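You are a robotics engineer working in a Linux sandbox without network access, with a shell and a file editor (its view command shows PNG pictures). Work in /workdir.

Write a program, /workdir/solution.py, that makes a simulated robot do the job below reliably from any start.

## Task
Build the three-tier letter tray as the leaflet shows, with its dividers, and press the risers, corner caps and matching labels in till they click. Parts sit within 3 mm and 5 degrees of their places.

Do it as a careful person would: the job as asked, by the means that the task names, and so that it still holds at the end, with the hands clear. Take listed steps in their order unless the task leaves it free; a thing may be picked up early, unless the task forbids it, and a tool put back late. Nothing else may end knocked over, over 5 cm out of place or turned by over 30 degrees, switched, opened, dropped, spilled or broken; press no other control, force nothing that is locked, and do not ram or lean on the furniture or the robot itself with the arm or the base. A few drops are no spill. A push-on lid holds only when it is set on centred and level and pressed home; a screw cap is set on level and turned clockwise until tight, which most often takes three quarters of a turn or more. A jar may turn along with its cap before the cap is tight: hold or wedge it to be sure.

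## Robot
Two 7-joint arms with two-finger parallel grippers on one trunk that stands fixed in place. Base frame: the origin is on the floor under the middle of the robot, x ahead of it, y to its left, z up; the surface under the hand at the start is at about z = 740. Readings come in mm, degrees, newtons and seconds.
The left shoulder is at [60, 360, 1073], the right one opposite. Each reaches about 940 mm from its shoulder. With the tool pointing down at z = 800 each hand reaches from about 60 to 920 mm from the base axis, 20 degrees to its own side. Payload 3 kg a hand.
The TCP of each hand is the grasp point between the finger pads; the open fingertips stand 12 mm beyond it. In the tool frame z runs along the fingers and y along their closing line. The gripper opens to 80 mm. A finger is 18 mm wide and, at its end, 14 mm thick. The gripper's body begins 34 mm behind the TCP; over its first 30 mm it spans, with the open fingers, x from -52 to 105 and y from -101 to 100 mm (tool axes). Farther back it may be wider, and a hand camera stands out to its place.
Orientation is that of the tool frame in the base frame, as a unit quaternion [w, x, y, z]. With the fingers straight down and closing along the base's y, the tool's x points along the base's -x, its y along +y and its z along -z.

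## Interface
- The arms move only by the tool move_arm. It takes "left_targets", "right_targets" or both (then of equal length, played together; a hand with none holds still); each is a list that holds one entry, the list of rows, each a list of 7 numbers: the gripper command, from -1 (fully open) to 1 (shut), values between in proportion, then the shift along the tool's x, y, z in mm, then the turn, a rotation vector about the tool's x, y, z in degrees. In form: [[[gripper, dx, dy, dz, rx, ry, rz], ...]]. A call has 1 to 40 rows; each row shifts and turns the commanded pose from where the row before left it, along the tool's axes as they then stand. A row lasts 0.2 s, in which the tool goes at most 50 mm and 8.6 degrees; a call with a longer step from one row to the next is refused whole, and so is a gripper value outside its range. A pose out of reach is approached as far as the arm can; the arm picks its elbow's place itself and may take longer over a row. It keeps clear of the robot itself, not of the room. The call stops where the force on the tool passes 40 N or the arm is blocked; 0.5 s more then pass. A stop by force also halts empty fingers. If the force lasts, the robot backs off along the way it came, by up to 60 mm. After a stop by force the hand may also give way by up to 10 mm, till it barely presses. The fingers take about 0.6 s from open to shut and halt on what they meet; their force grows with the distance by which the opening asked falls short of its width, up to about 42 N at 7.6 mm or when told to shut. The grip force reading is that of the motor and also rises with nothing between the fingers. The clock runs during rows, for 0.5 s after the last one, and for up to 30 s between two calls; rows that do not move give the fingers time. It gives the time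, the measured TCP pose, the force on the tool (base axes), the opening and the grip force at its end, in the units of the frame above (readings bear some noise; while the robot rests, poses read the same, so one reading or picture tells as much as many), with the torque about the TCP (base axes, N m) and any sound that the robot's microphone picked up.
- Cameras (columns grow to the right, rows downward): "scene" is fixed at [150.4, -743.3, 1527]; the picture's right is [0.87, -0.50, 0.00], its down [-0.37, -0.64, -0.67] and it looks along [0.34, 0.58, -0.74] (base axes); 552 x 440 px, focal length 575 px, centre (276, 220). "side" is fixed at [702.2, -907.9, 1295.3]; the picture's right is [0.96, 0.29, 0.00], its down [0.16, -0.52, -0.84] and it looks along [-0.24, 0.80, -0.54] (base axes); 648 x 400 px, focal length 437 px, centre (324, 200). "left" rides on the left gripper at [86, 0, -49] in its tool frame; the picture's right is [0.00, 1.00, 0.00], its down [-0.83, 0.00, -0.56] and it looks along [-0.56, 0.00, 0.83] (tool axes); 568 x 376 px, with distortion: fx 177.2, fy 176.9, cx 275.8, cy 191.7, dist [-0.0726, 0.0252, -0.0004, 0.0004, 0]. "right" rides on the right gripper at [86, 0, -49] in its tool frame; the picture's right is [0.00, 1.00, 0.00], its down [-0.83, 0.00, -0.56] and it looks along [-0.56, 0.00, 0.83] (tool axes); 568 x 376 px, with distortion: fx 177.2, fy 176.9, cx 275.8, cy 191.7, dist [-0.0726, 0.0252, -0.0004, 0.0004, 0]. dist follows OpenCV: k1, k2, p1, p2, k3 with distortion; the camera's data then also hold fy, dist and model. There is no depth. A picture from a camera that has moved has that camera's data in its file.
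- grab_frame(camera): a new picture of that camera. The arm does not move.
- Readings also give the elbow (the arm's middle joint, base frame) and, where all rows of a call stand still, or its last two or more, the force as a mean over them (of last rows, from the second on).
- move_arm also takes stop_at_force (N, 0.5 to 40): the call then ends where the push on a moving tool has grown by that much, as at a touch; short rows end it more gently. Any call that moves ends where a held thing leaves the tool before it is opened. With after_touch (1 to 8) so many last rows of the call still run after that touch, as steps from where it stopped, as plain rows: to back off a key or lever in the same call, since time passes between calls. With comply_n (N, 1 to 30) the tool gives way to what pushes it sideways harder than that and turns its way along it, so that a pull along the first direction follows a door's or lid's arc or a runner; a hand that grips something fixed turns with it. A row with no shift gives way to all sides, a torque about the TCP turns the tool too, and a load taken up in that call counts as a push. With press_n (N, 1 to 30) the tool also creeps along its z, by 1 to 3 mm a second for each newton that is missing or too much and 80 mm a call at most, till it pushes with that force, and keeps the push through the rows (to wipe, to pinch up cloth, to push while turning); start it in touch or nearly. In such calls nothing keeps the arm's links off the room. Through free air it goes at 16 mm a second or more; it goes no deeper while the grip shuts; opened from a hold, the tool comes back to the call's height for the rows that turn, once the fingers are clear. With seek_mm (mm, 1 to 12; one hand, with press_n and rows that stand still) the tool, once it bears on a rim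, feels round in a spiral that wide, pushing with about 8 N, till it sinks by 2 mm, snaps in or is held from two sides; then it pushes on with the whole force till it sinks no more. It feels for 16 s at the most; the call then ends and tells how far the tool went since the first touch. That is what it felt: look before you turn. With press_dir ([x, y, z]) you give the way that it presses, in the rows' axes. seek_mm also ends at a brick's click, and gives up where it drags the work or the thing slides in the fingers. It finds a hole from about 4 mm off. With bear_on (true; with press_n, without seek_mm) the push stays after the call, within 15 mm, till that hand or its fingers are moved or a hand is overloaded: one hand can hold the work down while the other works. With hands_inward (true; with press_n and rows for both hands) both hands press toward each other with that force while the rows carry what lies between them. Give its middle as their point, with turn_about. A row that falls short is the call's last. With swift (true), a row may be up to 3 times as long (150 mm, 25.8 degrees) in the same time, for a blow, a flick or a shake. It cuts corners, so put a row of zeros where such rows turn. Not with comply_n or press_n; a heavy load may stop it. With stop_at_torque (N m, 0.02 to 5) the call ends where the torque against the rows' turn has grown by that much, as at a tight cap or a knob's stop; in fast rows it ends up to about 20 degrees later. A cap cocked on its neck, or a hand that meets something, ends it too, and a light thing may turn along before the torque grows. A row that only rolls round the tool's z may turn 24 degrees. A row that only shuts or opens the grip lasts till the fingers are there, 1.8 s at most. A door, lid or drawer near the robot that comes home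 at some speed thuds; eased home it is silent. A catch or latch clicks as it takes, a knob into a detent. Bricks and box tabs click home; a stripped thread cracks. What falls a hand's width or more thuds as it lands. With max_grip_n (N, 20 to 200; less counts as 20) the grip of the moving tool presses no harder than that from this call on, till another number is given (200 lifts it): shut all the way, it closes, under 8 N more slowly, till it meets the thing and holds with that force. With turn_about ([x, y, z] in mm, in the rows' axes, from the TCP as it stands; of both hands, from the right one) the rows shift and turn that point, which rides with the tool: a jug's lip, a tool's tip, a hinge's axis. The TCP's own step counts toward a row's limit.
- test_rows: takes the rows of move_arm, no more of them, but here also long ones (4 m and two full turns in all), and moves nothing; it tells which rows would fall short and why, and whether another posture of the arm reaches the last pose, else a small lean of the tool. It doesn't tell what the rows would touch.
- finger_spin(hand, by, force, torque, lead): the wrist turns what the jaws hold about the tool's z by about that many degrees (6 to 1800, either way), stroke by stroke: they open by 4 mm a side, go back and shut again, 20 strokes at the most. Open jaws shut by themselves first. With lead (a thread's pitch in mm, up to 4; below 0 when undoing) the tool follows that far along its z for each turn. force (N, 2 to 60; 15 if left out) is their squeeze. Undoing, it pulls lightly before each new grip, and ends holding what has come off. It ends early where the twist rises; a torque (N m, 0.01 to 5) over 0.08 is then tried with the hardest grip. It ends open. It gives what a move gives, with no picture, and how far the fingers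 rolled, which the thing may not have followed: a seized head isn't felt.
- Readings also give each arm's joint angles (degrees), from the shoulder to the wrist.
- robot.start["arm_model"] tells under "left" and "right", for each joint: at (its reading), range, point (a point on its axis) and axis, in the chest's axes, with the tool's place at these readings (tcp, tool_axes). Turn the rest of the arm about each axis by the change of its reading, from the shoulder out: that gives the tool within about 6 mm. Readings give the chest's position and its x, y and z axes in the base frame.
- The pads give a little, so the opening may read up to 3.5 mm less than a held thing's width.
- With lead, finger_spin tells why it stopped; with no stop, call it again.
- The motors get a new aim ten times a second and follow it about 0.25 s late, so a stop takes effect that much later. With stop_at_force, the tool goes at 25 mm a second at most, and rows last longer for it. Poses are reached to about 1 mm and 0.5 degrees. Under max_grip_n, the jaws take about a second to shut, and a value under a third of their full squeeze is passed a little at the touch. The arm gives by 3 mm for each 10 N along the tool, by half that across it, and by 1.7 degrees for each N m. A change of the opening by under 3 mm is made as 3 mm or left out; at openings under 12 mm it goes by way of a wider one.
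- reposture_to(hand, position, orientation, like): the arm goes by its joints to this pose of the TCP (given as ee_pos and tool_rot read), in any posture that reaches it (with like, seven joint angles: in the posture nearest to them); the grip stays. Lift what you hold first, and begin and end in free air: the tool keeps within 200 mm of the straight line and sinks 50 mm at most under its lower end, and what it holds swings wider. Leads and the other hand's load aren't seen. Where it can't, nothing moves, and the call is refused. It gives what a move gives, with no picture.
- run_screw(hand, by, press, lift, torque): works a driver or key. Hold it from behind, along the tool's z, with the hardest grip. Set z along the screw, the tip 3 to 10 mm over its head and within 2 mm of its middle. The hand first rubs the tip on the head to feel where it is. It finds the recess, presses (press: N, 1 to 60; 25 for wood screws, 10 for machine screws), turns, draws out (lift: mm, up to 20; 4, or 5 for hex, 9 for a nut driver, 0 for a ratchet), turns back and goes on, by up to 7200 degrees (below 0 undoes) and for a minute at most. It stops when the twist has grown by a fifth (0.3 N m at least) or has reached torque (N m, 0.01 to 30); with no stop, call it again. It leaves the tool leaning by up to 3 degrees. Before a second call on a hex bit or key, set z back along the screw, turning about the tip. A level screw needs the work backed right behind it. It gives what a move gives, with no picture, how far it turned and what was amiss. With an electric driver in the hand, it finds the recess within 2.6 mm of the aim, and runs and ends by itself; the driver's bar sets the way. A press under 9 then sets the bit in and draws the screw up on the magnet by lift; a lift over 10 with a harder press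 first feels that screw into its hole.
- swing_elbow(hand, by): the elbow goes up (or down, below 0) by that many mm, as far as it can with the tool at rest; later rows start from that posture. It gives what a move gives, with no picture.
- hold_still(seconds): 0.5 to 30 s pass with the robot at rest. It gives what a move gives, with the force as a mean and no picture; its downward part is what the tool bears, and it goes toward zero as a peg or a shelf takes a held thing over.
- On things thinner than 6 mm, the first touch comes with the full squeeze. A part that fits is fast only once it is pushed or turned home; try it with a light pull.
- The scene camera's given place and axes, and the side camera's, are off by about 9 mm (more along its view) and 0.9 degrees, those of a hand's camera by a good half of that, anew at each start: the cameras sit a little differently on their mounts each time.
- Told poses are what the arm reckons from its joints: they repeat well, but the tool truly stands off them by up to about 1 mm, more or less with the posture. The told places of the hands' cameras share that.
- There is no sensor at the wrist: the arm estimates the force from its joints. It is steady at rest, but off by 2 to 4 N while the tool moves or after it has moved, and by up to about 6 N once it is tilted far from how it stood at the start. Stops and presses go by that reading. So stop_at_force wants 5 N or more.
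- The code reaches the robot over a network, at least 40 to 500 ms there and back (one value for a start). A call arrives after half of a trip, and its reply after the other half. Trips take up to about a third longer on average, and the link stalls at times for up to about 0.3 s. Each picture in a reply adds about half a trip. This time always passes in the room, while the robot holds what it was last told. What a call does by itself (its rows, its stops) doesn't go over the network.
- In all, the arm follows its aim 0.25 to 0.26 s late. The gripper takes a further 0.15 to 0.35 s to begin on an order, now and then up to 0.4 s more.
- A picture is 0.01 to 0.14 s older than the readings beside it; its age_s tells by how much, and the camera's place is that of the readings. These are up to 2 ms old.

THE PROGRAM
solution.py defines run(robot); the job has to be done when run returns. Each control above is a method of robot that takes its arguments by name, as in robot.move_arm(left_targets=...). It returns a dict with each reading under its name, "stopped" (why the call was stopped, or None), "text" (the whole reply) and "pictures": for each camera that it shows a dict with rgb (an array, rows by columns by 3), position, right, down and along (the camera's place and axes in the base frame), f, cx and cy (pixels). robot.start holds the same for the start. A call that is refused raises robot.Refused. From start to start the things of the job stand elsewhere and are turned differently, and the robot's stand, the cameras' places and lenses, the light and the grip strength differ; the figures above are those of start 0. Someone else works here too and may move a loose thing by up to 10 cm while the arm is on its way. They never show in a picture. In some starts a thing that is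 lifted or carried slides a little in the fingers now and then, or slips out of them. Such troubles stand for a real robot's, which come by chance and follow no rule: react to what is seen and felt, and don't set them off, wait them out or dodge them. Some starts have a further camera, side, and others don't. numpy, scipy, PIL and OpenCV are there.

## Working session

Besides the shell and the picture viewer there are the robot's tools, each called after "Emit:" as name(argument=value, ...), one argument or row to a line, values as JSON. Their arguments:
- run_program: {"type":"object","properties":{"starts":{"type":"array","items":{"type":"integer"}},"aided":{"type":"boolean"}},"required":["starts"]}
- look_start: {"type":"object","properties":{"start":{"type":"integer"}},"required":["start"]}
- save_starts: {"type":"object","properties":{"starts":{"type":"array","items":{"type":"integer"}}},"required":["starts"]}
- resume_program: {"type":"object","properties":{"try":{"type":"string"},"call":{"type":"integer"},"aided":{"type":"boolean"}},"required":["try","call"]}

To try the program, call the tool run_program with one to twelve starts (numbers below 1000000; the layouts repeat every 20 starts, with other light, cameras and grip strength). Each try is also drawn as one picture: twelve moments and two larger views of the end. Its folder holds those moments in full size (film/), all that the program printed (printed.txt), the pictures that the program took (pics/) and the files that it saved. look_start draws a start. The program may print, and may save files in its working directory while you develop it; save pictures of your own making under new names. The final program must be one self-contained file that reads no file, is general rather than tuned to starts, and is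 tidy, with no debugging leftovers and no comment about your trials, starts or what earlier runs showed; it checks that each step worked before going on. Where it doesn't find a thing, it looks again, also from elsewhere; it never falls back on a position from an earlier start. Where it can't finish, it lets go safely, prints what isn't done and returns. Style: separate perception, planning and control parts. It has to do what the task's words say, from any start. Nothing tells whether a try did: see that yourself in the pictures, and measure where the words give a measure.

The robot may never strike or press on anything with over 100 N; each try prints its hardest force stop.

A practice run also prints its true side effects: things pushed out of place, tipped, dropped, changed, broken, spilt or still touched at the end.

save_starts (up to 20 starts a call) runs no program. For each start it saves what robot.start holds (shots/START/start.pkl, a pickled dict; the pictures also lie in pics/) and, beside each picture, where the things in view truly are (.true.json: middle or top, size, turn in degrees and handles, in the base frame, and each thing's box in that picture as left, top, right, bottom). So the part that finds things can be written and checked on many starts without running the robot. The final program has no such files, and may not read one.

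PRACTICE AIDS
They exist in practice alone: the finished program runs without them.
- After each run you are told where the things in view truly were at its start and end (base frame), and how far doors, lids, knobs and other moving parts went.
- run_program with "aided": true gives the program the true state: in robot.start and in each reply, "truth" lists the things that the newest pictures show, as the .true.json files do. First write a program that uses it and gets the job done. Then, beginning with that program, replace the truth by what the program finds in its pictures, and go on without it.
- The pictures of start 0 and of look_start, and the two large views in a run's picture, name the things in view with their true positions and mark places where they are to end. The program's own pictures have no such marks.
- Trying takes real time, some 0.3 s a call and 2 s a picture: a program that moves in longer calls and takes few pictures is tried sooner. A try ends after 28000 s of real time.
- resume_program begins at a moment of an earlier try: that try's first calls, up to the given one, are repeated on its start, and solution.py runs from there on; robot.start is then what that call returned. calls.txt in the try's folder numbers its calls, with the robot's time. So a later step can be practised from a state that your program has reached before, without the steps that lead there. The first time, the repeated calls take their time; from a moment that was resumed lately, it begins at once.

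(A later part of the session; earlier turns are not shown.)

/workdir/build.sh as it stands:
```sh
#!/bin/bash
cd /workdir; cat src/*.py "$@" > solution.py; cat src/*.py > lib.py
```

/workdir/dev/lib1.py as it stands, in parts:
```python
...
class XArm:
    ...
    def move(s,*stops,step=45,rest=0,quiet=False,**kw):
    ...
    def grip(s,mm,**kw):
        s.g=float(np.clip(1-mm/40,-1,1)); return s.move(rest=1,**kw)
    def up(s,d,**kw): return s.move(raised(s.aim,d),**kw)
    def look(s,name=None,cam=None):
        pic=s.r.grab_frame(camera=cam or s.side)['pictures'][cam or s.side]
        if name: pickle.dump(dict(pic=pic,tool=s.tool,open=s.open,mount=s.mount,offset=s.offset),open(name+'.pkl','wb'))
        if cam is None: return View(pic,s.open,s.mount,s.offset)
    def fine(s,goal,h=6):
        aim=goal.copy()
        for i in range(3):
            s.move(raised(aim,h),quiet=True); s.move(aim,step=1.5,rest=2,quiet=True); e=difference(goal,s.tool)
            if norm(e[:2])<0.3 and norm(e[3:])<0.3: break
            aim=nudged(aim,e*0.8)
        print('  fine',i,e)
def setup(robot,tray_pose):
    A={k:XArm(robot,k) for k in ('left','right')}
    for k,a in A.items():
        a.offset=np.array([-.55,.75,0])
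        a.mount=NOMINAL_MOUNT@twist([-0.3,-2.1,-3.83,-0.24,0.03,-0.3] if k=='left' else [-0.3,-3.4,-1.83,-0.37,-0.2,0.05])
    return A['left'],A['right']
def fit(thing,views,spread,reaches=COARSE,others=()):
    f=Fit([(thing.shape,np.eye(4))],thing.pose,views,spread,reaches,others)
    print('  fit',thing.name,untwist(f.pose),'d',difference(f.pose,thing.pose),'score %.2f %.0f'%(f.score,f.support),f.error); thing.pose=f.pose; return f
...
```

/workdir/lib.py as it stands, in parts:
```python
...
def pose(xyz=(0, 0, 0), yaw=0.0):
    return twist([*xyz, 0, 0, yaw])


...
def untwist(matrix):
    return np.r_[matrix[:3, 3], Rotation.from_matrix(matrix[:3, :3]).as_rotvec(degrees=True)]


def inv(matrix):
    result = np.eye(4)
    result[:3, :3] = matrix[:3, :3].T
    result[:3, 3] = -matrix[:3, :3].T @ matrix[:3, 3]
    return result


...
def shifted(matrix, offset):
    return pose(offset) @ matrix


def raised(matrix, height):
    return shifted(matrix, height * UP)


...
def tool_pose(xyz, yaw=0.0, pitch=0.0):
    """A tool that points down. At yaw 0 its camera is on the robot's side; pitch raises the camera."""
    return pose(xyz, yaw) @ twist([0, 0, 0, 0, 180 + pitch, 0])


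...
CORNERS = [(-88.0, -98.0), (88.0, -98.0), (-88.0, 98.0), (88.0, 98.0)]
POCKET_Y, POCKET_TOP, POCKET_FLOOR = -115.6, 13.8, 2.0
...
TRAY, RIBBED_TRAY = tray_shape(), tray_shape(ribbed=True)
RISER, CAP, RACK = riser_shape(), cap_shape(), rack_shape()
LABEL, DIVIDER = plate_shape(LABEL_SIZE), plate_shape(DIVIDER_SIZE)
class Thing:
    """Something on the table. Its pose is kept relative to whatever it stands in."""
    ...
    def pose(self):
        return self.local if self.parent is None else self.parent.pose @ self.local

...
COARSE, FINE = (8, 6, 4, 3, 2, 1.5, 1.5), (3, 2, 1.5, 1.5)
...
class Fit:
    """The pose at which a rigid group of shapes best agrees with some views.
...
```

View /workdir/v/a.png

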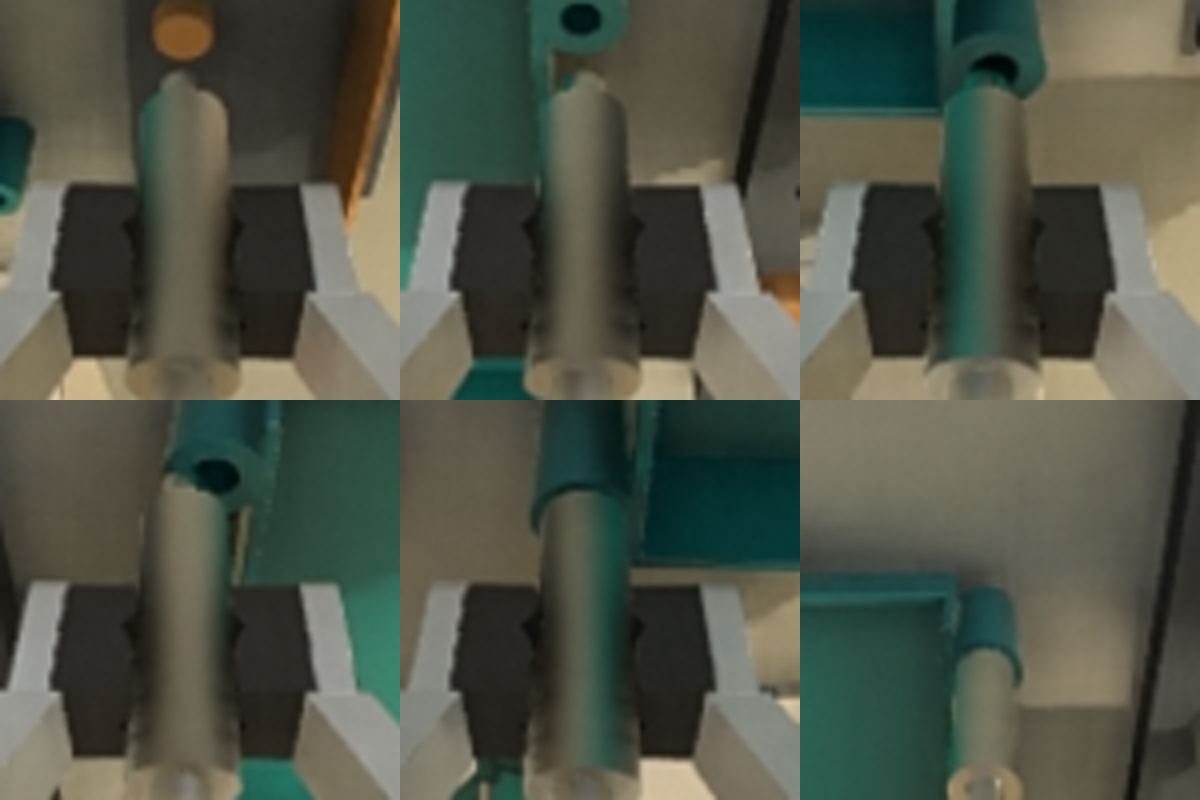

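```bash
cd /workdir && cat > dev/e6.py <<'E'
def fitq(thing,views,spread,reaches=COARSE,others=()):
    f=Fit([(thing.shape,np.eye(4))],thing.pose,views,spread,reaches,others); thing.pose=f.pose; return f
def touch(A,tray,part,held,seat,tip,offs,name):
    for k,off in enumerate(offs):
        A.move(raised(tray.pose@seat,tip+6)@inv(held),rest=2,quiet=True); v=A.look()
        f=fitq(tray,[v],[3,3,.5,.15,.15,1],COARSE,[(part.shape,v.tool@held)])
        goal=shifted(tray.pose@seat,[*off,tip+1.5])@inv(held)
        A.move(raised(goal,5),quiet=True); A.move(goal,step=1.5,rest=2,quiet=True)
        before=untwist(inv(tray.pose@seat)@A.tool@held)
        A.move(raised(A.aim,-9),step=1,stop_at_force=5,quiet=True)
        after=untwist(inv(tray.pose@seat)@A.tool@held)
        A.look('%s_%d'%(name,k))
        print('TOUCH',name,off,'score %.2f'%f.score,'before',before,'after',after,'F',A.f)
        A.up(10,quiet=True)
def run(robot):
    L,R=setup(robot,None)
    teal=Thing('teal',TRAY,pose([545.5,-29.3,742],-90))
    R.move(tool_pose([400,-450,1000]))
    L.move(tool_pose([470,-30,880]),rest=2); fit(teal,[L.look()],[5,5,.7,.15,.15,3])
    def take(name,shape,x,y,z,z0,o,spread):
        L.move(tool_pose([x,y,880]),quiet=True); L.grip(o,quiet=True); L.fine(tool_pose([x,y,z])); L.look(name+'_pre'); L.grip(0); L.look(name+'_grasped'); zz=L.tool[2,3]; L.up(15,step=3,quiet=True); L.move(tool_pose([x,y,880]),rest=2,quiet=True)
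        v=L.look(name+'_held'); r=Thing(name,shape,pose(v.tool[:3,3]-[0,0,zz-z0])); fit(r,[v],spread); held=inv(v.tool)@r.pose; print('  held',untwist(held))
        return r,held
    def finish(seat,tip,held):
        L.fine(raised(teal.pose@seat,tip+1.5)@inv(held)); L.move(raised(L.aim,-12),step=1,stop_at_force=5); L.move(rest=10,press_n=25); print(untwist(inv(teal.pose@seat)@L.tool@held)); L.grip(25); L.up(90)
    r,held=take('riser',RISER,525,123,785,754,30,[2,.5,.2,.3,.3,.01])
    seat=pose([*CORNERS[0],30],90)
    L.move(raised(teal.pose@seat,70)@inv(held),quiet=True)
    S=(-2,-1.5,-1,-.5,.5,1,1.5,2)
    touch(L,teal,r,held,seat,8,[(s,0) for s in S]+[(0,s) for s in S],'riser'); finish(seat,8,held)
    r,held=take('label',LABEL,372,177,776,746,20,[2,.5,.2,.3,.3,.3])
    seat=pose([0,POCKET_Y,6])
    L.move(raised(teal.pose@seat,100)@inv(held),quiet=True)
    S=(-1.5,-1,-.5,0,.5,1,1.5)
    touch(L,teal,r,held,seat,8,[(s,0) for s in S]+[(0,s) for s in S],'label'); finish(seat,8,held)
    r,held=take('cap',CAP,575,123,768,754,32,[2,.5,.2,.3,.3,.01])
    seat=pose([*CORNERS[3],30],90)
    L.move(raised(teal.pose@seat,100)@inv(held),quiet=True)
    S=(-2,-1.5,-1,-.5,.5,1,1.5,2)
    touch(L,teal,r,held,seat,8,[(s,0) for s in S]+[(0,s) for s in S],'cap'); finish(seat,8,held)
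E
./build.sh dev/lib1.py dev/e6.py
```

```text
(no output)
```

Emit:
run_program(
  starts=[0],
  aided=true,
)

```text
start 0: the program ran to its end; ended at 549 s after 400 calls; force stops 1, the hardest at 40 N; side effects: none; picture: runs/008_start0/film.png
truly, at the start (base frame, mm): teal letter tray middle [540.0, -30.0, 756.0], turned -90.0 degrees; orange letter tray middle [617.0, 400.0, 755.0], turned 33.0 degrees; cream letter tray middle [451.0, -414.0, 755.0], turned -173.0 degrees; tray divider middle [578.0, 177.0, 765.0], turned 0.0 degrees; tray divider middle [578.0, -237.0, 765.0], turned 0.0 degrees; aluminium riser middle [375.0, 123.0, 777.0], turned -90.0 degrees; aluminium riser middle [375.0, -183.0, 777.0], turned -90.0 degrees; aluminium riser middle [425.0, 123.0, 777.0], turned -90.0 degrees; aluminium riser middle [425.0, -183.0, 777.0], turned -90.0 degrees; teal label tab middle [372.0, 177.0, 760.0], turned 0.0 degrees; aluminium riser middle [475.0, 123.0, 777.0], turned -90.0 degrees; aluminium riser middle [475.0, -183.0, 777.0], turned -90.0 degrees; aluminium riser middle [525.0, 123.0, 777.0], turned -90.0 degrees; aluminium riser middle [525.0, -183.0, 777.0], turned -90.0 degrees; orange label tab middle [372.0, -237.0, 760.0], turned 0.0 degrees; corner cap middle [575.0, 123.0, 756.0], turned -90.0 degrees
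truly, at the end (base frame, mm): teal letter tray middle [536.0, -29.0, 756.0], turned -89.0 degrees; orange letter tray middle [617.0, 400.0, 755.0], turned 33.0 degrees; cream letter tray middle [451.0, -414.0, 755.0], turned -173.0 degrees; tray divider middle [579.0, 177.0, 765.0], turned 0.0 degrees; tray divider middle [578.0, -237.0, 765.0], turned 0.0 degrees; aluminium riser middle [377.0, 122.0, 777.0], turned -90.0 degrees; aluminium riser middle [375.0, -183.0, 777.0], turned -90.0 degrees; aluminium riser middle [426.0, 122.0, 777.0], turned -90.0 degrees; aluminium riser middle [425.0, -183.0, 777.0], turned -90.0 degrees; teal label tab middle [452.0, -34.0, 748.0], turned -99.0 degrees; aluminium riser middle [476.0, 122.0, 777.0], turned -90.0 degrees; aluminium riser middle [475.0, -183.0, 777.0], turned -90.0 degrees; aluminium riser middle [442.0, 57.0, 795.0], turned -90.0 degrees; aluminium riser middle [525.0, -183.0, 777.0], turned -90.0 degrees; orange label tab middle [372.0, -237.0, 760.0], turned 0.0 degrees; corner cap middle [672.0, -124.0, 749.0], turned -96.0 degrees
core 0.91 before [-0.42  2.42  9.68  0.05 -0.18  0.22] after [-0.22  2.42  9.58  0.05 -0.18  0.22] F [0.4 0.3 1.7]
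l 1 t=529.5 [ 644.9 -112.1  803.8] [ 1.14 -0.23  0.46] F [ 1.5 -1.6 -1.8] T [-0.01  0.02  0.09] open 16.5 42.0 ['stops so far: 1, the hardest at 40 N'] {'stops so far': '1, the hardest at 40 N'}
l 1 t=530.6 [ 645.4 -115.   801.2] [ 1.14 -0.35  0.34] F [ 0.6  0.9 -0.8] T [-0.17  0.12  0.09] open 16.5 42.1 ['stops so far: 1, the hardest at 40 N'] {'stops so far': '1, the hardest at 40 N'}
l 6 t=532.8 [ 645.7 -114.6  794.9] [ 1.14 -0.35  0.34] F [0.3 1.9 1.1] T [-0.27 -0.05  0.03] open 16.5 42.1 ['stops so far: 1, the hardest at 40 N'] {'stops so far': '1, the hardest at 40 N'}
l 1 t=533.9 [ 646.3 -114.8  800.7] [ 0.46 -0.23  0.34] F [-0.6 -0.8  0.1] T [-0.12 -0.17  0.09] open 16.5 42.3 ['stops so far: 1, the hardest at 40 N'] {'stops so far': '1, the hardest at 40 N'}
l 6 t=536.1 [ 646.4 -114.9  794.9] [ 0.57 -0.35  0.34] F [0.4 0.6 1. ] T [-0.07 -0.03  0.11] open 16.5 42.0 ['stops so far: 1, the hardest at 40 N'] {'stops so far': '1, the hardest at 40 N'}
l 1 t=537.2 [ 645.9 -114.3  800.5] [ 1.14 -0.23  0.46] F [ 2.1  0.  -1.3] T [ 0.07  0.14 -0.07] open 16.5 42.2 ['stops so far: 1, the hardest at 40 N'] {'stops so far': '1, the hardest at 40 N'}
l 6 t=539.3 [ 646.2 -114.4  794.9] [ 1.15 -0.23  0.34] F [ 1.5 -0.4  1.4] T [-0.12 -0.02  0.07] open 16.5 42.0 ['stops so far: 1, the hardest at 40 N'] {'stops so far': '1, the hardest at 40 N'}
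  fine 2 [-0.2  -0.29 -0.1  -0.05  0.07 -0.22]
l 12 t=541.2 [ 646.3 -114.6  794.9] [ 1.15 -0.23  0.34] F [0.5 0.5 0. ] T [-0.11 -0.16  0.16] open 16.5 42.2 ['stops so far: 1, the hardest at 40 N', "stopped in row 5 (left hand): the force on the tool changed by as much as was asked; the commanded pose now lies on the row's line, as far along as the tool got"] {'stops so far': '1, the hardest at 40 N'}
l 10 t=544.2 [ 648.4 -117.4  792.9] [ 1.03 -0.69 -0.01] F [-1.6  1.9 24.3] T [-0.2   0.05  0.09] open 16.8 42.5 ['stops so far: 1, the hardest at 40 N'] {'stops so far': '1, the hardest at 40 N'}
[ 2.47 -2.8   7.57 -0.3  -0.52  0.1 ]
l 1 t=547.0 [ 649.2 -117.8  794.8] [ 1.03 -0.69 -0.01] F [ 0.3 -0.2 -1.7] T [-0.11  0.04  0.15] open 24.6 0.0 ['stops so far: 1, the hardest at 40 N'] {'stops so far': '1, the hardest at 40 N'}
l 2 t=548.5 [ 645.4 -114.7  866.7] [ 1.15 -0.23  0.23] F [ 1.1  0.  -0.4] T [-0.14 -0.14 -0.02] open 24.6 0.0 ['stops so far: 1, the hardest at 40 N'] {'stops so far': '1, the hardest at 40 N'}
```

```bash
cd /workdir && grep -v 'stopped in row' runs/008_start0/printed.txt | cut -c1-200
```

```text
r 5 t=1.8 [ 400.2 -450.1 1000.7] [ 0.11 -0.    0.23] F [-0.5 -0.4 -0.2] T [ 0.04 -0.12 -0.18] open 80.0 0.0 [] 
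l 7 t=4.1 [469.8 -30.5 879.7] [-0.   -0.11  0.11] F [ 0.4 -0.2  0. ] T [-0.11 -0.01  0.02] open 80.0 0.1 [] 
  fit teal [545.76 -29.04 742.08   0.15  -0.03 -89.96] d [ 0.26  0.26  0.08  0.07 -0.11  0.04] score 0.92 408 [0.09 0.07 0.11 0.05 0.08 0.05]
  fine 2 [-0.2   0.   -0.3  -0.11 -0.   -0.  ]
l 1 t=20.3 [525.3 123.  785.3] [-0.    0.    0.11] F [1.4 2.3 0.7] T [-0.3  -0.07  0.23] open 13.3 42.1 [] 
  fit riser [526.93 122.74 848.97   0.29   0.1   -0.  ] d [ 1.56  0.11  0.35  0.29  0.1  -0.  ] score 0.70 90 [0.31 0.1  0.12 0.13 0.24 0.01]
  held [  -1.48    0.08   30.95   -0.06 -179.75    0.38]
TOUCH riser (-2, 0) score 0.88 before [-1.43 -0.56  9.87  0.12 -0.16  0.02] after [-1.33 -0.36  7.57  0.12 -0.16  0.02] F [ 0.  -1.5  1.5]
TOUCH riser (-1.5, 0) score 0.91 before [-1.66 -0.26  9.6   0.17 -0.19  0.12] after [-1.56 -0.56  7.7   0.17 -0.19  0.12] F [0.3 0.4 1.7]
TOUCH riser (-1, 0) score 0.90 before [-0.66  0.67  9.46  0.21 -0.18  0.12] after [-0.4   0.77  8.06  0.21 -0.29  0.12] F [ 1.7 -0.9  1.1]
TOUCH riser (-0.5, 0) score 0.91 before [-0.93  0.02  9.64  0.19 -0.2   0.12] after [-0.67 -0.18  7.84  0.19 -0.31  0.12] F [0.6 0.9 1.1]
TOUCH riser (0.5, 0) score 0.90 before [ 0.52  0.3   9.54  0.21 -0.19  0.15] after [ 0.55 -0.27  1.23 -0.13 -0.07  0.15] F [1.5 1.1 1.3]
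TOUCH riser (1, 0) score 0.91 before [ 1.43 -0.03  9.7  -0.14 -0.05 -0.16] after [ 1.32 -0.12  1.4  -0.14 -0.05 -0.16] F [0.4 0.2 0.2]
TOUCH riser (1.5, 0) score 0.89 before [ 1.34 -0.1  10.16 -0.18 -0.01 -0.21] after [ 1.53 -0.1   1.35 -0.18 -0.01 -0.21] F [0.4 0.  0.4]
TOUCH riser (2, 0) score 0.89 before [ 2.44 -0.54 10.05 -0.2  -0.02 -0.22] after [ 1.94 -0.04  6.35 -0.2  -0.02 -0.22] F [ 1.3 -0.6  1.4]
TOUCH riser (0, -2) score 0.91 before [ 0.72 -2.57  9.54 -0.23 -0.03 -0.22] after [ 0.52 -2.37  7.54 -0.23 -0.03 -0.22] F [-1.1  0.5  1.5]
TOUCH riser (0, -1.5) score 0.90 before [-0.19 -1.48  9.57 -0.19 -0.03 -0.21] after [ 0.   -1.49  7.77 -0.19 -0.03 -0.21] F [1.3 0.5 0. ]
TOUCH riser (0, -1) score 0.91 before [-0.26 -1.74  9.58 -0.22 -0.03 -0.24] after [ 0.14 -1.74  7.78 -0.22 -0.03 -0.24] F [ 1.3 -0.7  0.1]
TOUCH riser (0, -0.5) score 0.92 before [-0.16 -0.27  9.72 -0.22 -0.02 -0.19] after [-0.17 -0.47  7.42 -0.22 -0.02 -0.19] F [-0.4  0.7  0.9]
TOUCH riser (0, 0.5) score 0.89 before [ 0.62  0.28  9.7  -0.18 -0.03 -0.19] after [ 0.51  0.59  1.2  -0.18 -0.03 -0.19] F [0.  0.3 1.1]
TOUCH riser (0, 1) score 0.90 before [ 0.21  1.31  9.7  -0.22 -0.04  0.09] after [ 0.91  1.01  6.2  -0.22 -0.04  0.09] F [0.3 1.5 1.1]
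TOUCH riser (0, 1.5) score 0.90 before [-0.68  1.85 10.25 -0.23 -0.03 -0.08] after [-0.48  1.85  7.65 -0.23 -0.03 -0.08] F [0.7 0.4 0.9]
TOUCH riser (0, 2) score 0.90 before [ 0.01  1.06  9.65 -0.21 -0.02 -0.04] after [ 0.21  1.06  7.75 -0.21 -0.02 -0.04] F [-0.4 -0.8  1.7]
  fine 2 [ 0.03  0.62 -0.25  0.2   0.03  0.15]
l 10 t=189.8 [443.2  58.4 802. ] [ 0.46 -0.46 -0.35] F [-7.   6.7 25.1] T [-0.08  0.12  0.19] open 13.3 42.0 ['heard: snap'] {'heard': 'snap'}
[ 0.54 -0.38 -0.94 -0.09 -0.14 -0.04]
l 1 t=192.2 [443.1  58.3 802. ] [ 0.46 -0.46 -0.35] F [ 0.3  0.4 -2.4] T [-0.29 -0.02  0.16] open 25.2 0.1 [] 
l 2 t=193.6 [442.3  59.1 882.5] [ 0.46 -0.46 -0.35] F [-1.2  1.  -1.5] T [-0.22 -0.34  0.04] open 25.2 0.0 [] 
  fine 2 [-0.2  -0.5   2.2  -0.46 -0.11 -0.  ]
l 1 t=209.6 [371.4 177.7 773.9] [0.   0.34 0.57] F [0.5 2.2 4.8] T [-0.44  0.13  0.  ] open 4.1 42.0 [] 
  fit label [371.76 176.8  842.26  -0.29  -0.21   0.16] d [ 0.64 -0.24  0.04 -0.29 -0.21  0.16] score 0.90 119 [0.26 0.12 0.17 0.16 0.21 0.27]
  held [ -0.61  -0.17  27.86   0.25 179.86   0.24]
TOUCH label (-1.5, 0) score 0.46 before [-0.39 -1.93  1.93  0.36 -0.22 -0.12] after [-0.39 -2.01  2.03  0.2  -0.22 -0.12] F [ 1.3 -0.5  2.3]
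TOUCH label (-1, 0) score 0.53 before [-0.1  -0.77  9.51 -0.04  0.13 -0.04] after [ 0.01 -0.47  8.41 -0.04  0.13 -0.04] F [-0.2 -0.6  0.6]
TOUCH label (-0.5, 0) score 0.52 before [-0.28 -0.76  9.78 -0.02  0.22 -0.06] after [-0.08 -0.36  8.78 -0.02  0.22 -0.06] F [-0.1  1.8  1.2]
TOUCH label (0, 0) score 0.55 before [-0.44 -0.92  9.71 -0.03  0.13 -0.07] after [-0.33 -0.42  9.2  -0.03  0.13 -0.07] F [-1.3 -0.7 -0.1]
TOUCH label (0.5, 0) score 0.53 before [-0.12  0.7   9.85  0.04  0.14  0.06] after [0.08 1.1  8.95 0.04 0.14 0.06] F [-1.1  1.1 -0.3]
TOUCH label (1, 0) score 0.50 before [ 0.05  0.24  9.55 -0.06  0.2  -0.09] after [ 0.25  0.44  9.45 -0.06  0.2  -0.09] F [ 0.3  0.7 -0.4]
TOUCH label (1.5, 0) score 0.53 before [-0.23  1.71  9.37 -0.05  0.15 -0.02] after [-0.03  1.9   9.27 -0.05  0.15 -0.02] F [-0.4  1.5  1.8]
TOUCH label (0, -1.5) score 0.52 before [ 0.79 -0.12  9.43 -0.07  0.18 -0.07] after [ 0.99 -0.02  9.43 -0.07  0.18 -0.07] F [-0.7  1.5 -0.3]
TOUCH label (0, -1) score 0.54 before [ 0.98 -0.32  9.78 -0.09  0.28 -0.1 ] after [ 1.18 -0.22  9.58 -0.09  0.28 -0.1 ] F [2.1 1.5 0.8]
TOUCH label (0, -0.5) score 0.55 before [ 0.15  0.49  9.5  -0.09  0.3  -0.09] after [ 0.15  0.49  9.5  -0.09  0.3  -0.09] F [-0.6  0.   0.4]
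TOUCH label (0, 0) score 0.54 before [ 0.27 -0.4   9.66 -0.05  0.22 -0.04] after [ 0.27 -0.2   9.46 -0.05  0.22 -0.04] F [0.8 0.5 2. ]
TOUCH label (0, 0.5) score 0.55 before [-0.63 -0.11  9.91 -0.05  0.22 -0.09] after [-0.63 -0.01  9.51 -0.05  0.22 -0.09] F [-0.3  0.   1.4]
TOUCH label (0, 1) score 0.52 before [-1.09  0.14  9.9  -0.03  0.21 -0.  ] after [-0.58  0.73  9.3  -0.03  0.21 -0.  ] F [0.8 0.2 0.3]
TOUCH label (0, 1.5) score 0.53 before [-1.73 -1.27  9.69 -0.04  0.27 -0.06] after [-1.53 -1.08  9.19 -0.04  0.27 -0.06] F [ 1.2  1.  -0.1]
  fine 2 [-0.61 -0.04  0.02 -0.36  0.04  0.06]
l 10 t=356.0 [429.9 -30.1 784.1] [-89.6   -0.     0.49] F [-5.   5.1 26.9] T [0.06 0.17 0.01] open 4.1 42.0 [] 
[ 0.64  1.42  9.37  0.2   0.19 -0.14]
l 1 t=358.1 [430.  -30.1 784.1] [-89.51   0.08   0.24] F [ 0.3 -1.1 -0.1] T [ 0.02 -0.11 -0.01] open 25.2 0.1 [] 
l 2 t=359.3 [429.3 -29.  862.3] [-89.51  -0.     0.32] F [ 0.  -0.2 -0.7] T [-0.09 -0.13  0.13] open 25.2 0.0 [] 
  fine 2 [-0.3  -0.3   0.9  -0.11  0.11  0.34]
l 5 t=378.6 [575.5 123.2 781.9] [-0.11 -0.11  0.11] F [-1.4  1.4 -2.8] T [-0.33 -0.46 -0.04] open 16.8 41.6 ['stops so far: 1, the hardest at 40 N'] {'stops so far': '1, the hardest at 40 N'}
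l 5 t=380.7 [574.5 123.  879.9] [-0.   -0.11  0.11] F [ 1.4  0.2 -0.5] T [-0.1   0.    0.12] open 16.8 42.0 ['stops so far: 1, the hardest at 40 N'] {'stops so far': '1, the hardest at 40 N'}
  fit cap [570.57 123.13 866.4   -0.05  -0.04   0.  ] d [-4.39  0.29 -0.16 -0.05 -0.04  0.  ] score 0.38 34 [0.32 0.17 0.18 0.29 0.28 0.01]
  held [   4.44    0.27   13.24   -0.09 -179.8    -0.21]
l 6 t=384.2 [ 647.8 -114.7  884. ] [ 0.57 -0.57  0.11] F [ 0.7  1.9 -1.9] T [-0.37  0.18  0.02] open 16.5 41.8 ['stops so far: 1, the hardest at 40 N'] {'stops so far': '1, the hardest at 40 N'}
l 4 t=386.6 [ 647.9 -115.4  798.6] [ 0.57 -0.57  0.11] F [2.  1.4 0.7] T [-0.28  0.16  0.05] open 16.5 42.3 ['stops so far: 1, the hardest at 40 N'] {'stops so far': '1, the hardest at 40 N'}
l 1 t=388.5 [ 643.4 -114.4  799.1] [ 0.57 -0.57  0.23] F [ 0.3 -1.3 -1.1] T [ 0.07 -0.07 -0.02] open 16.5 42.3 ['stops so far: 1, the hardest at 40 N'] {'stops so far': '1, the hardest at 40 N'}
l 6 t=390.7 [ 643.6 -114.2  794.8] [ 0.57 -0.57  0.11] F [1.5 1.2 1.3] T [-0.31 -0.01  0.17] open 16.5 42.1 ['stops so far: 1, the hardest at 40 N'] {'stops so far': '1, the hardest at 40 N'}
TOUCH cap (-2, 0) score 0.85 before [-1.76  0.33  9.07 -0.08 -0.1  -0.26] after [-1.47  0.03  9.07 -0.08 -0.1  -0.26] F [0.8 1.1 1. ]
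l 1 t=394.2 [ 643.7 -114.3  804.1] [ 0.57 -0.57  0.23] F [ 1.6  1.4 -1.4] T [-0.21 -0.02 -0.01] open 16.5 41.5 ['stops so far: 1, the hardest at 40 N'] {'stops so far': '1, the hardest at 40 N'}
l 3 t=395.7 [ 645.1 -114.1  799.9] [ 0.57 -0.57  0.11] F [ 0.  -0.1  0. ] T [-0.02 -0.05  0.05] open 16.5 41.7 ['stops so far: 1, the hardest at 40 N'] {'stops so far': '1, the hardest at 40 N'}
l 1 t=397.4 [ 643.9 -114.5  800.1] [ 0.57 -0.57  0.11] F [ 1.8  0.  -0.9] T [-0.1   0.09  0.15] open 16.5 42.2 ['stops so far: 1, the hardest at 40 N'] {'stops so far': '1, the hardest at 40 N'}
l 6 t=399.5 [ 643.8 -114.3  795. ] [ 0.57 -0.57  0.11] F [0.8 0.2 0.5] T [-0.2  -0.04  0.16] open 16.5 41.8 ['stops so far: 1, the hardest at 40 N'] {'stops so far': '1, the hardest at 40 N'}
TOUCH cap (-1.5, 0) score 0.90 before [-1.89  0.26  9.53 -0.13 -0.18 -0.3 ] after [-1.4  -0.15  9.53 -0.13 -0.18 -0.3 ] F [1.5 0.9 0.6]
l 1 t=403.1 [ 644.2 -114.3  803.7] [ 0.57 -0.57  0.23] F [ 1.1 -0.4 -1.1] T [-0.3   0.01 -0.08] open 16.5 41.9 ['stops so far: 1, the hardest at 40 N'] {'stops so far': '1, the hardest at 40 N'}
l 3 t=404.6 [ 645.5 -114.   799.3] [ 1.14 -0.81  0.56] F [ 0.4 -0.5 -1.1] T [-0.22 -0.1   0.15] open 16.5 41.5 ['stops so far: 1, the hardest at 40 N'] {'stops so far': '1, the hardest at 40 N'}
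l 1 t=406.3 [ 645.5 -114.   799.4] [ 1.14 -0.81  0.56] F [ 0.6 -0.7 -1. ] T [-0.21 -0.07  0.15] open 16.5 41.2 ['stops so far: 1, the hardest at 40 N'] {'stops so far': '1, the hardest at 40 N'}
l 6 t=408.5 [ 644.8 -114.   795.1] [ 1.14 -0.81  0.56] F [-1.3  2.5  2.1] T [-0.41 -0.2   0.1 ] open 16.5 41.6 ['stops so far: 1, the hardest at 40 N'] {'stops so far': '1, the hardest at 40 N'}
TOUCH cap (-1, 0) score 0.90 before [-1.12  0.71  9.73  0.28 -0.46  0.18] after [-0.73  0.2   9.53  0.28 -0.46  0.18] F [0.1 2.1 2.6]
l 1 t=412.1 [ 644.8 -114.1  803.9] [ 1.14 -0.81  0.56] F [ 1.1  0.2 -1.4] T [-0.19  0.04  0.  ] open 16.5 42.2 ['stops so far: 1, the hardest at 40 N'] {'stops so far': '1, the hardest at 40 N'}
l 3 t=413.7 [ 645.3 -114.8  799.2] [ 1.14 -0.81  0.56] F [ 1.4  1.2 -1. ] T [-0.23  0.14 -0.08] open 16.5 41.9 ['stops so far: 1, the hardest at 40 N'] {'stops so far': '1, the hardest at 40 N'}
l 1 t=415.4 [ 645.2 -114.8  799.2] [ 1.14 -0.81  0.56] F [ 1.4  1.1 -1.1] T [-0.21  0.14 -0.08] open 16.5 42.1 ['stops so far: 1, the hardest at 40 N'] {'stops so far': '1, the hardest at 40 N'}
l 6 t=417.6 [ 645.3 -114.8  794.9] [ 1.14 -0.81  0.56] F [0.7 0.3 1.5] T [-0.09 -0.05 -0.01] open 16.5 42.3 ['stops so far: 1, the hardest at 40 N'] {'stops so far': '1, the hardest at 40 N'}
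TOUCH cap (-0.5, 0) score 0.89 before [-0.54 -0.06  9.57  0.3  -0.49  0.2 ] after [-0.25 -0.36  9.57  0.3  -0.49  0.2 ] F [ 0.3 -0.1  2.2]
l 1 t=421.1 [ 644.9 -114.7  803.8] [ 1.14 -0.81  0.56] F [ 2.2  0.2 -1.7] T [-0.16  0.08 -0.03] open 16.5 42.4 ['stops so far: 1, the hardest at 40 N'] {'stops so far': '1, the hardest at 40 N'}
l 3 t=422.6 [ 645.5 -113.8  799.8] [ 1.14 -0.81  0.56] F [-0.8  0.3  2. ] T [-0.17 -0.22 -0.06] open 16.5 41.8 ['stops so far: 1, the hardest at 40 N'] {'stops so far': '1, the hardest at 40 N'}
l 1 t=424.4 [ 645.5 -113.8  799.8] [ 1.14 -0.81  0.56] F [-0.8  0.3  1.9] T [-0.16 -0.23 -0.06] open 16.5 41.1 ['stops so far: 1, the hardest at 40 N'] {'stops so far': '1, the hardest at 40 N'}
l 6 t=426.5 [ 645.8 -113.8  794.9] [ 1.14 -0.81  0.56] F [ 0.6 -0.1  0.7] T [-0.12  0.02  0.14] open 16.5 41.8 ['stops so far: 1, the hardest at 40 N'] {'stops so far': '1, the hardest at 40 N'}
TOUCH cap (0.5, 0) score 0.90 before [ 0.13  0.83  9.36  0.3  -0.52  0.22] after [ 0.52  0.33  9.26  0.3  -0.52  0.22] F [ 1.1 -0.2  0.3]
l 1 t=430.1 [ 645.8 -113.8  804.7] [ 1.14 -0.81  0.56] F [-1.8 -0.3 -1.1] T [-0.11 -0.26  0.14] open 16.5 42.1 ['stops so far: 1, the hardest at 40 N'] {'stops so far': '1, the hardest at 40 N'}
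l 3 t=431.6 [ 645.9 -114.4  799.1] [ 1.14 -0.81  0.56] F [ 1.   1.1 -1.6] T [-0.08  0.07  0.11] open 16.5 42.1 ['stops so far: 1, the hardest at 40 N'] {'stops so far': '1, the hardest at 40 N'}
l 1 t=433.5 [ 646.6 -114.7  799.9] [ 1.14 -0.81  0.56] F [ 0.2  0.3 -0.9] T [-0.2   0.01  0.14] open 16.5 41.8 ['stops so far: 1, the hardest at 40 N'] {'stops so far': '1, the hardest at 40 N'}
l 6 t=435.6 [ 646.8 -114.6  795.4] [ 1.14 -0.81  0.56] F [0.  0.9 0.1] T [-0.19 -0.17  0.25] open 16.5 42.0 ['stops so far: 1, the hardest at 40 N'] {'stops so far': '1, the hardest at 40 N'}
TOUCH cap (1, 0) score 0.89 before [ 1.07 -0.08  9.8   0.32 -0.53  0.24] after [ 0.96 -0.58  9.3   0.32 -0.53  0.24] F [ 1.5 -0.2  1.8]
l 1 t=439.4 [ 646.1 -114.   803.8] [ 1.14 -0.81  0.68] F [-1.2 -1.5 -0.6] T [-0.01 -0.32 -0.01] open 16.5 42.1 ['stops so far: 1, the hardest at 40 N'] {'stops so far': '1, the hardest at 40 N'}
l 3 t=440.9 [ 645.4 -113.9  799.6] [ 1.14 -0.81  0.56] F [-1.4 -0.6  0.5] T [-0.18 -0.25  0.05] open 16.5 42.5 ['stops so far: 1, the hardest at 40 N'] {'stops so far': '1, the hardest at 40 N'}
l 1 t=442.7 [ 646.7 -113.5  799.4] [ 1.14 -0.81  0.56] F [-0.7  1.6  0.9] T [-0.37 -0.19 -0.01] open 16.5 42.3 ['stops so far: 1, the hardest at 40 N'] {'stops so far': '1, the hardest at 40 N'}
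l 6 t=444.8 [ 646.6 -113.7  795.4] [ 1.14 -0.81  0.56] F [ 1.3 -0.2 -0.1] T [ 0.03 -0.02 -0.01] open 16.5 42.3 ['stops so far: 1, the hardest at 40 N'] {'stops so far': '1, the hardest at 40 N'}
TOUCH cap (1.5, 0) score 0.92 before [ 1.06  1.03  9.81  0.35 -0.59  0.27] after [ 1.65  0.52  9.31  0.35 -0.59  0.27] F [ 0.7  1.2 -0.9]
l 1 t=448.8 [ 646.7 -114.   804.8] [ 1.14 -0.46  0.45] F [-0.7 -1.1 -0.7] T [-0.05 -0.07  0.02] open 16.5 41.8 ['stops so far: 1, the hardest at 40 N'] {'stops so far': '1, the hardest at 40 N'}
l 3 t=450.3 [ 645.5 -114.2  799.4] [ 1.14 -0.35  0.34] F [-0.2  1.2  0. ] T [-0.29 -0.04  0.07] open 16.5 41.6 ['stops so far: 1, the hardest at 40 N'] {'stops so far': '1, the hardest at 40 N'}
l 1 t=452.1 [ 647.3 -113.8  799.3] [ 1.14 -0.35  0.34] F [-1.3  0.8 -1.4] T [-0.31 -0.26 -0.04] open 16.5 42.2 ['stops so far: 1, the hardest at 40 N'] {'stops so far': '1, the hardest at 40 N'}
l 6 t=454.2 [ 647.6 -114.   794.9] [ 1.14 -0.35  0.34] F [ 0.2  0.9 -1.3] T [-0.16 -0.16 -0.02] open 16.5 42.0 ['stops so far: 1, the hardest at 40 N'] {'stops so far': '1, the hardest at 40 N'}
TOUCH cap (2, 0) score 0.91 before [ 2.04  0.36  9.7   0.09 -0.16  0.23] after [ 2.54 -0.05  9.7   0.09 -0.16  0.23] F [ 0.   0.3 -1.3]
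l 1 t=457.8 [ 647.4 -113.5  804. ] [ 1.14 -0.35  0.45] F [-0.8  0.4 -1. ] T [-0.3  -0.11  0.  ] open 16.5 42.3 ['stops so far: 1, the hardest at 40 N'] {'stops so far': '1, the hardest at 40 N'}
l 3 t=459.4 [ 645.1 -113.7  798.7] [ 1.14 -0.35  0.34] F [ 0.1 -1.   0.1] T [ 0.07 -0.16  0.01] open 16.5 42.3 ['stops so far: 1, the hardest at 40 N'] {'stops so far': '1, the hardest at 40 N'}
l 1 t=461.1 [ 645.  -116.1  798.8] [ 1.14 -0.23  0.46] F [0.  2.2 0.1] T [-0.37 -0.17  0.01] open 16.5 42.6 ['stops so far: 1, the hardest at 40 N'] {'stops so far': '1, the hardest at 40 N'}
l 6 t=463.2 [ 645.6 -116.4  795. ] [ 1.14 -0.35  0.34] F [-0.5  1.8  1.4] T [-0.29 -0.07  0.03] open 16.5 42.0 ['stops so far: 1, the hardest at 40 N'] {'stops so far': '1, the hardest at 40 N'}
TOUCH cap (0, -2) score 0.86 before [-0.52 -1.76  9.63  0.07 -0.13  0.23] after [-0.23 -2.06  9.53  0.07 -0.13  0.23] F [0.1 1.7 1.7]
l 1 t=466.8 [ 645.2 -116.4  804.7] [ 1.14 -0.35  0.34] F [ 0.4  0.4 -0.6] T [-0.2  -0.02  0.16] open 16.5 42.0 ['stops so far: 1, the hardest at 40 N'] {'stops so far': '1, the hardest at 40 N'}
l 3 t=468.4 [ 645.4 -114.1  799.3] [ 1.14 -0.35  0.34] F [ 0.1 -0.7 -0.8] T [-0.1  -0.13 -0.01] open 16.5 42.2 ['stops so far: 1, the hardest at 40 N'] {'stops so far': '1, the hardest at 40 N'}
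l 1 t=470.1 [ 644.7 -115.2  800.4] [ 1.14 -0.35  0.34] F [ 1.1 -0.1  0.2] T [-0.1   0.1   0.06] open 16.5 42.3 ['stops so far: 1, the hardest at 40 N'] {'stops so far': '1, the hardest at 40 N'}
l 6 t=472.3 [ 644.9 -115.1  795.2] [ 1.14 -0.35  0.34] F [ 2.4 -1.8 -1.1] T [-0.06  0.01  0.08] open 16.5 41.6 ['stops so far: 1, the hardest at 40 N'] {'stops so far': '1, the hardest at 40 N'}
TOUCH cap (0, -1.5) score 0.92 before [-0.76 -0.68  9.66  0.09 -0.11  0.26] after [-0.76 -0.68  9.36  0.09 -0.11  0.26] F [ 1.6 -0.8  0. ]
l 1 t=475.6 [ 645.1 -114.9  804.1] [ 1.14 -0.35  0.34] F [ 1.3  0.1 -1.2] T [-0.19  0.08  0.03] open 16.5 42.2 ['stops so far: 1, the hardest at 40 N'] {'stops so far': '1, the hardest at 40 N'}
l 3 t=477.1 [ 645.7 -114.2  799.4] [ 1.15 -0.23  0.34] F [ 0.2  1.7 -0.4] T [-0.25  0.    0.03] open 16.5 42.1 ['stops so far: 1, the hardest at 40 N'] {'stops so far': '1, the hardest at 40 N'}
l 1 t=478.9 [ 646.  -115.9  799.3] [ 1.15 -0.23  0.34] F [0.  1.5 0.6] T [-0.27 -0.06  0.1 ] open 16.5 42.1 ['stops so far: 1, the hardest at 40 N'] {'stops so far': '1, the hardest at 40 N'}
l 6 t=481.0 [ 646.2 -115.8  795. ] [ 1.15 -0.23  0.34] F [0.4 1.8 0.9] T [-0.41 -0.07  0.06] open 16.5 41.9 ['stops so far: 1, the hardest at 40 N'] {'stops so far': '1, the hardest at 40 N'}
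TOUCH cap (0, -1) score 0.92 before [ 0.49 -1.27  9.66  0.08 -0.02  0.24] after [ 0.79 -1.47  9.46  0.08 -0.02  0.24] F [-0.3  1.5  0.1]
l 1 t=484.8 [ 646.1 -115.6  804.1] [ 1.15 -0.23  0.34] F [ 0.2 -0.6  0.4] T [-0.2  -0.02  0.17] open 16.5 41.4 ['stops so far: 1, the hardest at 40 N'] {'stops so far': '1, the hardest at 40 N'}
l 3 t=486.3 [ 645.3 -114.3  799.5] [ 1.14 -0.35  0.34] F [-0.5 -0.1 -0.7] T [-0.29 -0.09 -0.12] open 16.5 42.4 ['stops so far: 1, the hardest at 40 N'] {'stops so far': '1, the hardest at 40 N'}
l 1 t=488.1 [ 645.3 -114.3  799.5] [ 1.14 -0.35  0.34] F [-0.5 -0.2 -0.6] T [-0.28 -0.09 -0.12] open 16.5 42.0 ['stops so far: 1, the hardest at 40 N'] {'stops so far': '1, the hardest at 40 N'}
l 6 t=490.2 [ 645.4 -114.6  794.8] [ 1.14 -0.35  0.34] F [ 2.8  0.1 -0.1] T [-0.14  0.11  0.11] open 16.5 42.1 ['stops so far: 1, the hardest at 40 N'] {'stops so far': '1, the hardest at 40 N'}
TOUCH cap (0, -0.5) score 0.90 before [-0.35 -0.07  9.53  0.09 -0.15  0.24] after [-0.06 -0.47  9.53  0.09 -0.15  0.24] F [2.7 0.3 0.3]
l 1 t=493.8 [ 645.  -114.5  804.2] [ 1.14 -0.35  0.34] F [-0.1 -1.3 -2.3] T [ 0.   -0.13  0.  ] open 16.5 41.9 ['stops so far: 1, the hardest at 40 N'] {'stops so far': '1, the hardest at 40 N'}
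l 3 t=495.3 [ 645.1 -114.6  799.2] [ 1.14 -0.35  0.34] F [0.7 0.7 0.5] T [-0.29  0.11  0.05] open 16.5 42.1 ['stops so far: 1, the hardest at 40 N'] {'stops so far': '1, the hardest at 40 N'}
l 1 t=497.0 [ 645.7 -113.8  799.5] [ 1.14 -0.35  0.34] F [0.4 0.6 0. ] T [-0.34 -0.04  0.03] open 16.5 42.3 ['stops so far: 1, the hardest at 40 N'] {'stops so far': '1, the hardest at 40 N'}
l 6 t=499.1 [ 645.7 -113.6  795. ] [ 1.14 -0.35  0.34] F [1.3 0.4 1.3] T [-0.08  0.09  0.23] open 16.5 42.0 ['stops so far: 1, the hardest at 40 N'] {'stops so far': '1, the hardest at 40 N'}
TOUCH cap (0, 0.5) score 0.89 before [-0.48  0.88  9.68  0.03 -0.14  0.21] after [-0.19  0.57  9.68  0.03 -0.14  0.21] F [0.7 0.8 1.1]
l 1 t=502.6 [ 645.6 -113.8  804.2] [ 1.14 -0.35  0.45] F [-0.1  0.8 -0.8] T [-0.12 -0.21  0.16] open 16.5 41.6 ['stops so far: 1, the hardest at 40 N'] {'stops so far': '1, the hardest at 40 N'}
l 3 t=504.1 [ 646.  -113.9  799.2] [ 1.14 -0.35  0.34] F [ 0.1  0.4 -1.3] T [-0.17  0.11  0.02] open 16.5 41.8 ['stops so far: 1, the hardest at 40 N'] {'stops so far': '1, the hardest at 40 N'}
l 1 t=506.0 [ 646.1 -113.9  799.2] [ 1.14 -0.35  0.34] F [ 0.2  0.6 -1.3] T [-0.2   0.12  0.02] open 16.5 41.7 ['stops so far: 1, the hardest at 40 N'] {'stops so far': '1, the hardest at 40 N'}
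l 6 t=508.1 [ 646.  -114.   794.9] [ 1.14 -0.35  0.34] F [0.2 0.2 1.9] T [-0.01  0.02  0.08] open 16.5 42.4 ['stops so far: 1, the hardest at 40 N'] {'stops so far': '1, the hardest at 40 N'}
TOUCH cap (0, 1) score 0.90 before [ 0.03  0.6   9.31  0.08 -0.14  0.24] after [ 0.12  0.4   9.21  0.08 -0.14  0.24] F [-0.8  0.8  2. ]
l 1 t=511.6 [ 645.5 -113.4  803.8] [ 1.14 -0.35  0.45] F [2.  1.2 0.1] T [-0.14  0.2   0.05] open 16.5 42.5 ['stops so far: 1, the hardest at 40 N'] {'stops so far': '1, the hardest at 40 N'}
l 3 t=513.2 [ 645.5 -113.4  799.6] [ 1.14 -0.35  0.34] F [-0.5 -0.9  1.5] T [ 0.06 -0.14  0.11] open 16.5 42.0 ['stops so far: 1, the hardest at 40 N'] {'stops so far': '1, the hardest at 40 N'}
l 1 t=514.9 [ 646.2 -112.5  799.5] [ 1.14 -0.35  0.34] F [-1.6  0.7  1.1] T [-0.14 -0.29 -0.06] open 16.5 42.3 ['stops so far: 1, the hardest at 40 N'] {'stops so far': '1, the hardest at 40 N'}
l 6 t=517.1 [ 645.7 -112.   795. ] [ 1.14 -0.35  0.34] F [-0.2  0.8  0.4] T [-0.16 -0.13  0.18] open 16.5 41.7 ['stops so far: 1, the hardest at 40 N'] {'stops so far': '1, the hardest at 40 N'}
TOUCH cap (0, 1.5) score 0.91 before [-0.1   2.46  9.61  0.11 -0.18  0.26] after [ 0.19  2.06  9.51  0.11 -0.18  0.26] F [0.5 0.9 0.8]
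l 1 t=520.7 [ 645.5 -112.   804.4] [ 1.14 -0.35  0.34] F [ 0.1 -0.6 -0.6] T [-0.13 -0.14  0.05] open 16.5 42.2 ['stops so far: 1, the hardest at 40 N'] {'stops so far': '1, the hardest at 40 N'}
l 3 t=522.3 [ 645.3 -114.6  799.2] [ 1.14 -0.35  0.34] F [-0.5  0.2 -0.3] T [-0.14 -0.15  0.09] open 16.5 41.4 ['stops so far: 1, the hardest at 40 N'] {'stops so far': '1, the hardest at 40 N'}
l 1 t=524.2 [ 645.7 -112.2  799.7] [ 1.14 -0.35  0.34] F [ 1.  -1.1 -2.3] T [0.03 0.03 0.02] open 16.5 41.8 ['stops so far: 1, the hardest at 40 N'] {'stops so far': '1, the hardest at 40 N'}
l 6 t=526.4 [ 645.5 -112.3  795. ] [ 1.14 -0.35  0.34] F [0.3 0.4 1.1] T [-0.2  -0.04  0.09] open 16.5 42.0 ['stops so far: 1, the hardest at 40 N'] {'stops so far': '1, the hardest at 40 N'}
TOUCH cap (0, 2) score 0.91 before [-0.42  2.42  9.68  0.05 -0.18  0.22] after [-0.22  2.42  9.58  0.05 -0.18  0.22] F [0.4 0.3 1.7]
l 1 t=529.5 [ 644.9 -112.1  803.8] [ 1.14 -0.23  0.46] F [ 1.5 -1.6 -1.8] T [-0.01  0.02  0.09] open 16.5 42.0 ['stops so far: 1, the hardest at 40 N'] {'stops so far': '1, the hardest at 40 N'}
l 1 t=530.6 [ 645.4 -115.   801.2] [ 1.14 -0.35  0.34] F [ 0.6  0.9 -0.8] T [-0.17  0.12  0.09] open 16.5 42.1 ['stops so far: 1, the hardest at 40 N'] {'stops so far': '1, the hardest at 40 N'}
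l 6 t=532.8 [ 645.7 -114.6  794.9] [ 1.14 -0.35  0.34] F [0.3 1.9 1.1] T [-0.27 -0.05  0.03] open 16.5 42.1 ['stops so far: 1, the hardest at 40 N'] {'stops so far': '1, the hardest at 40 N'}
l 1 t=533.9 [ 646.3 -114.8  800.7] [ 0.46 -0.23  0.34] F [-0.6 -0.8  0.1] T [-0.12 -0.17  0.09] open 16.5 42.3 ['stops so far: 1, the hardest at 40 N'] {'stops so far': '1, the hardest at 40 N'}
l 6 t=536.1 [ 646.4 -114.9  794.9] [ 0.57 -0.35  0.34] F [0.4 0.6 1. ] T [-0.07 -0.03  0.11] open 16.5 42.0 ['stops so far: 1, the hardest at 40 N'] {'stops so far': '1, the hardest at 40 N'}
l 1 t=537.2 [ 645.9 -114.3  800.5] [ 1.14 -0.23  0.46] F [ 2.1  0.  -1.3] T [ 0.07  0.14 -0.07] open 16.5 42.2 ['stops so far: 1, the hardest at 40 N'] {'stops so far': '1, the hardest at 40 N'}
l 6 t=539.3 [ 646.2 -114.4  794.9] [ 1.15 -0.23  0.34] F [ 1.5 -0.4  1.4] T [-0.12 -0.02  0.07] open 16.5 42.0 ['stops so far: 1, the hardest at 40 N'] {'stops so far': '1, the hardest at 40 N'}
  fine 2 [-0.2  -0.29 -0.1  -0.05  0.07 -0.22]
l 10 t=544.2 [ 648.4 -117.4  792.9] [ 1.03 -0.69 -0.01] F [-1.6  1.9 24.3] T [-0.2   0.05  0.09] open 16.8 42.5 ['stops so far: 1, the hardest at 40 N'] {'stops so far': '1, the hardest at 40 N'}
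[ 2.47 -2.8   7.57 -0.3  -0.52  0.1 ]
l 1 t=547.0 [ 649.2 -117.8  794.8] [ 1.03 -0.69 -0.01] F [ 0.3 -0.2 -1.7] T [-0.11  0.04  0.15] open 24.6 0.0 ['stops so far: 1, the hardest at 40 N'] {'stops so far': '1, the hardest at 40 N'}
l 2 t=548.5 [ 645.4 -114.7  866.7] [ 1.15 -0.23  0.23] F [ 1.1  0.  -0.4] T [-0.14 -0.14 -0.02] open 24.6 0.0 ['stops so far: 1, the hardest at 40 N'] {'stops so far': '1, the hardest at 40 N'}
```

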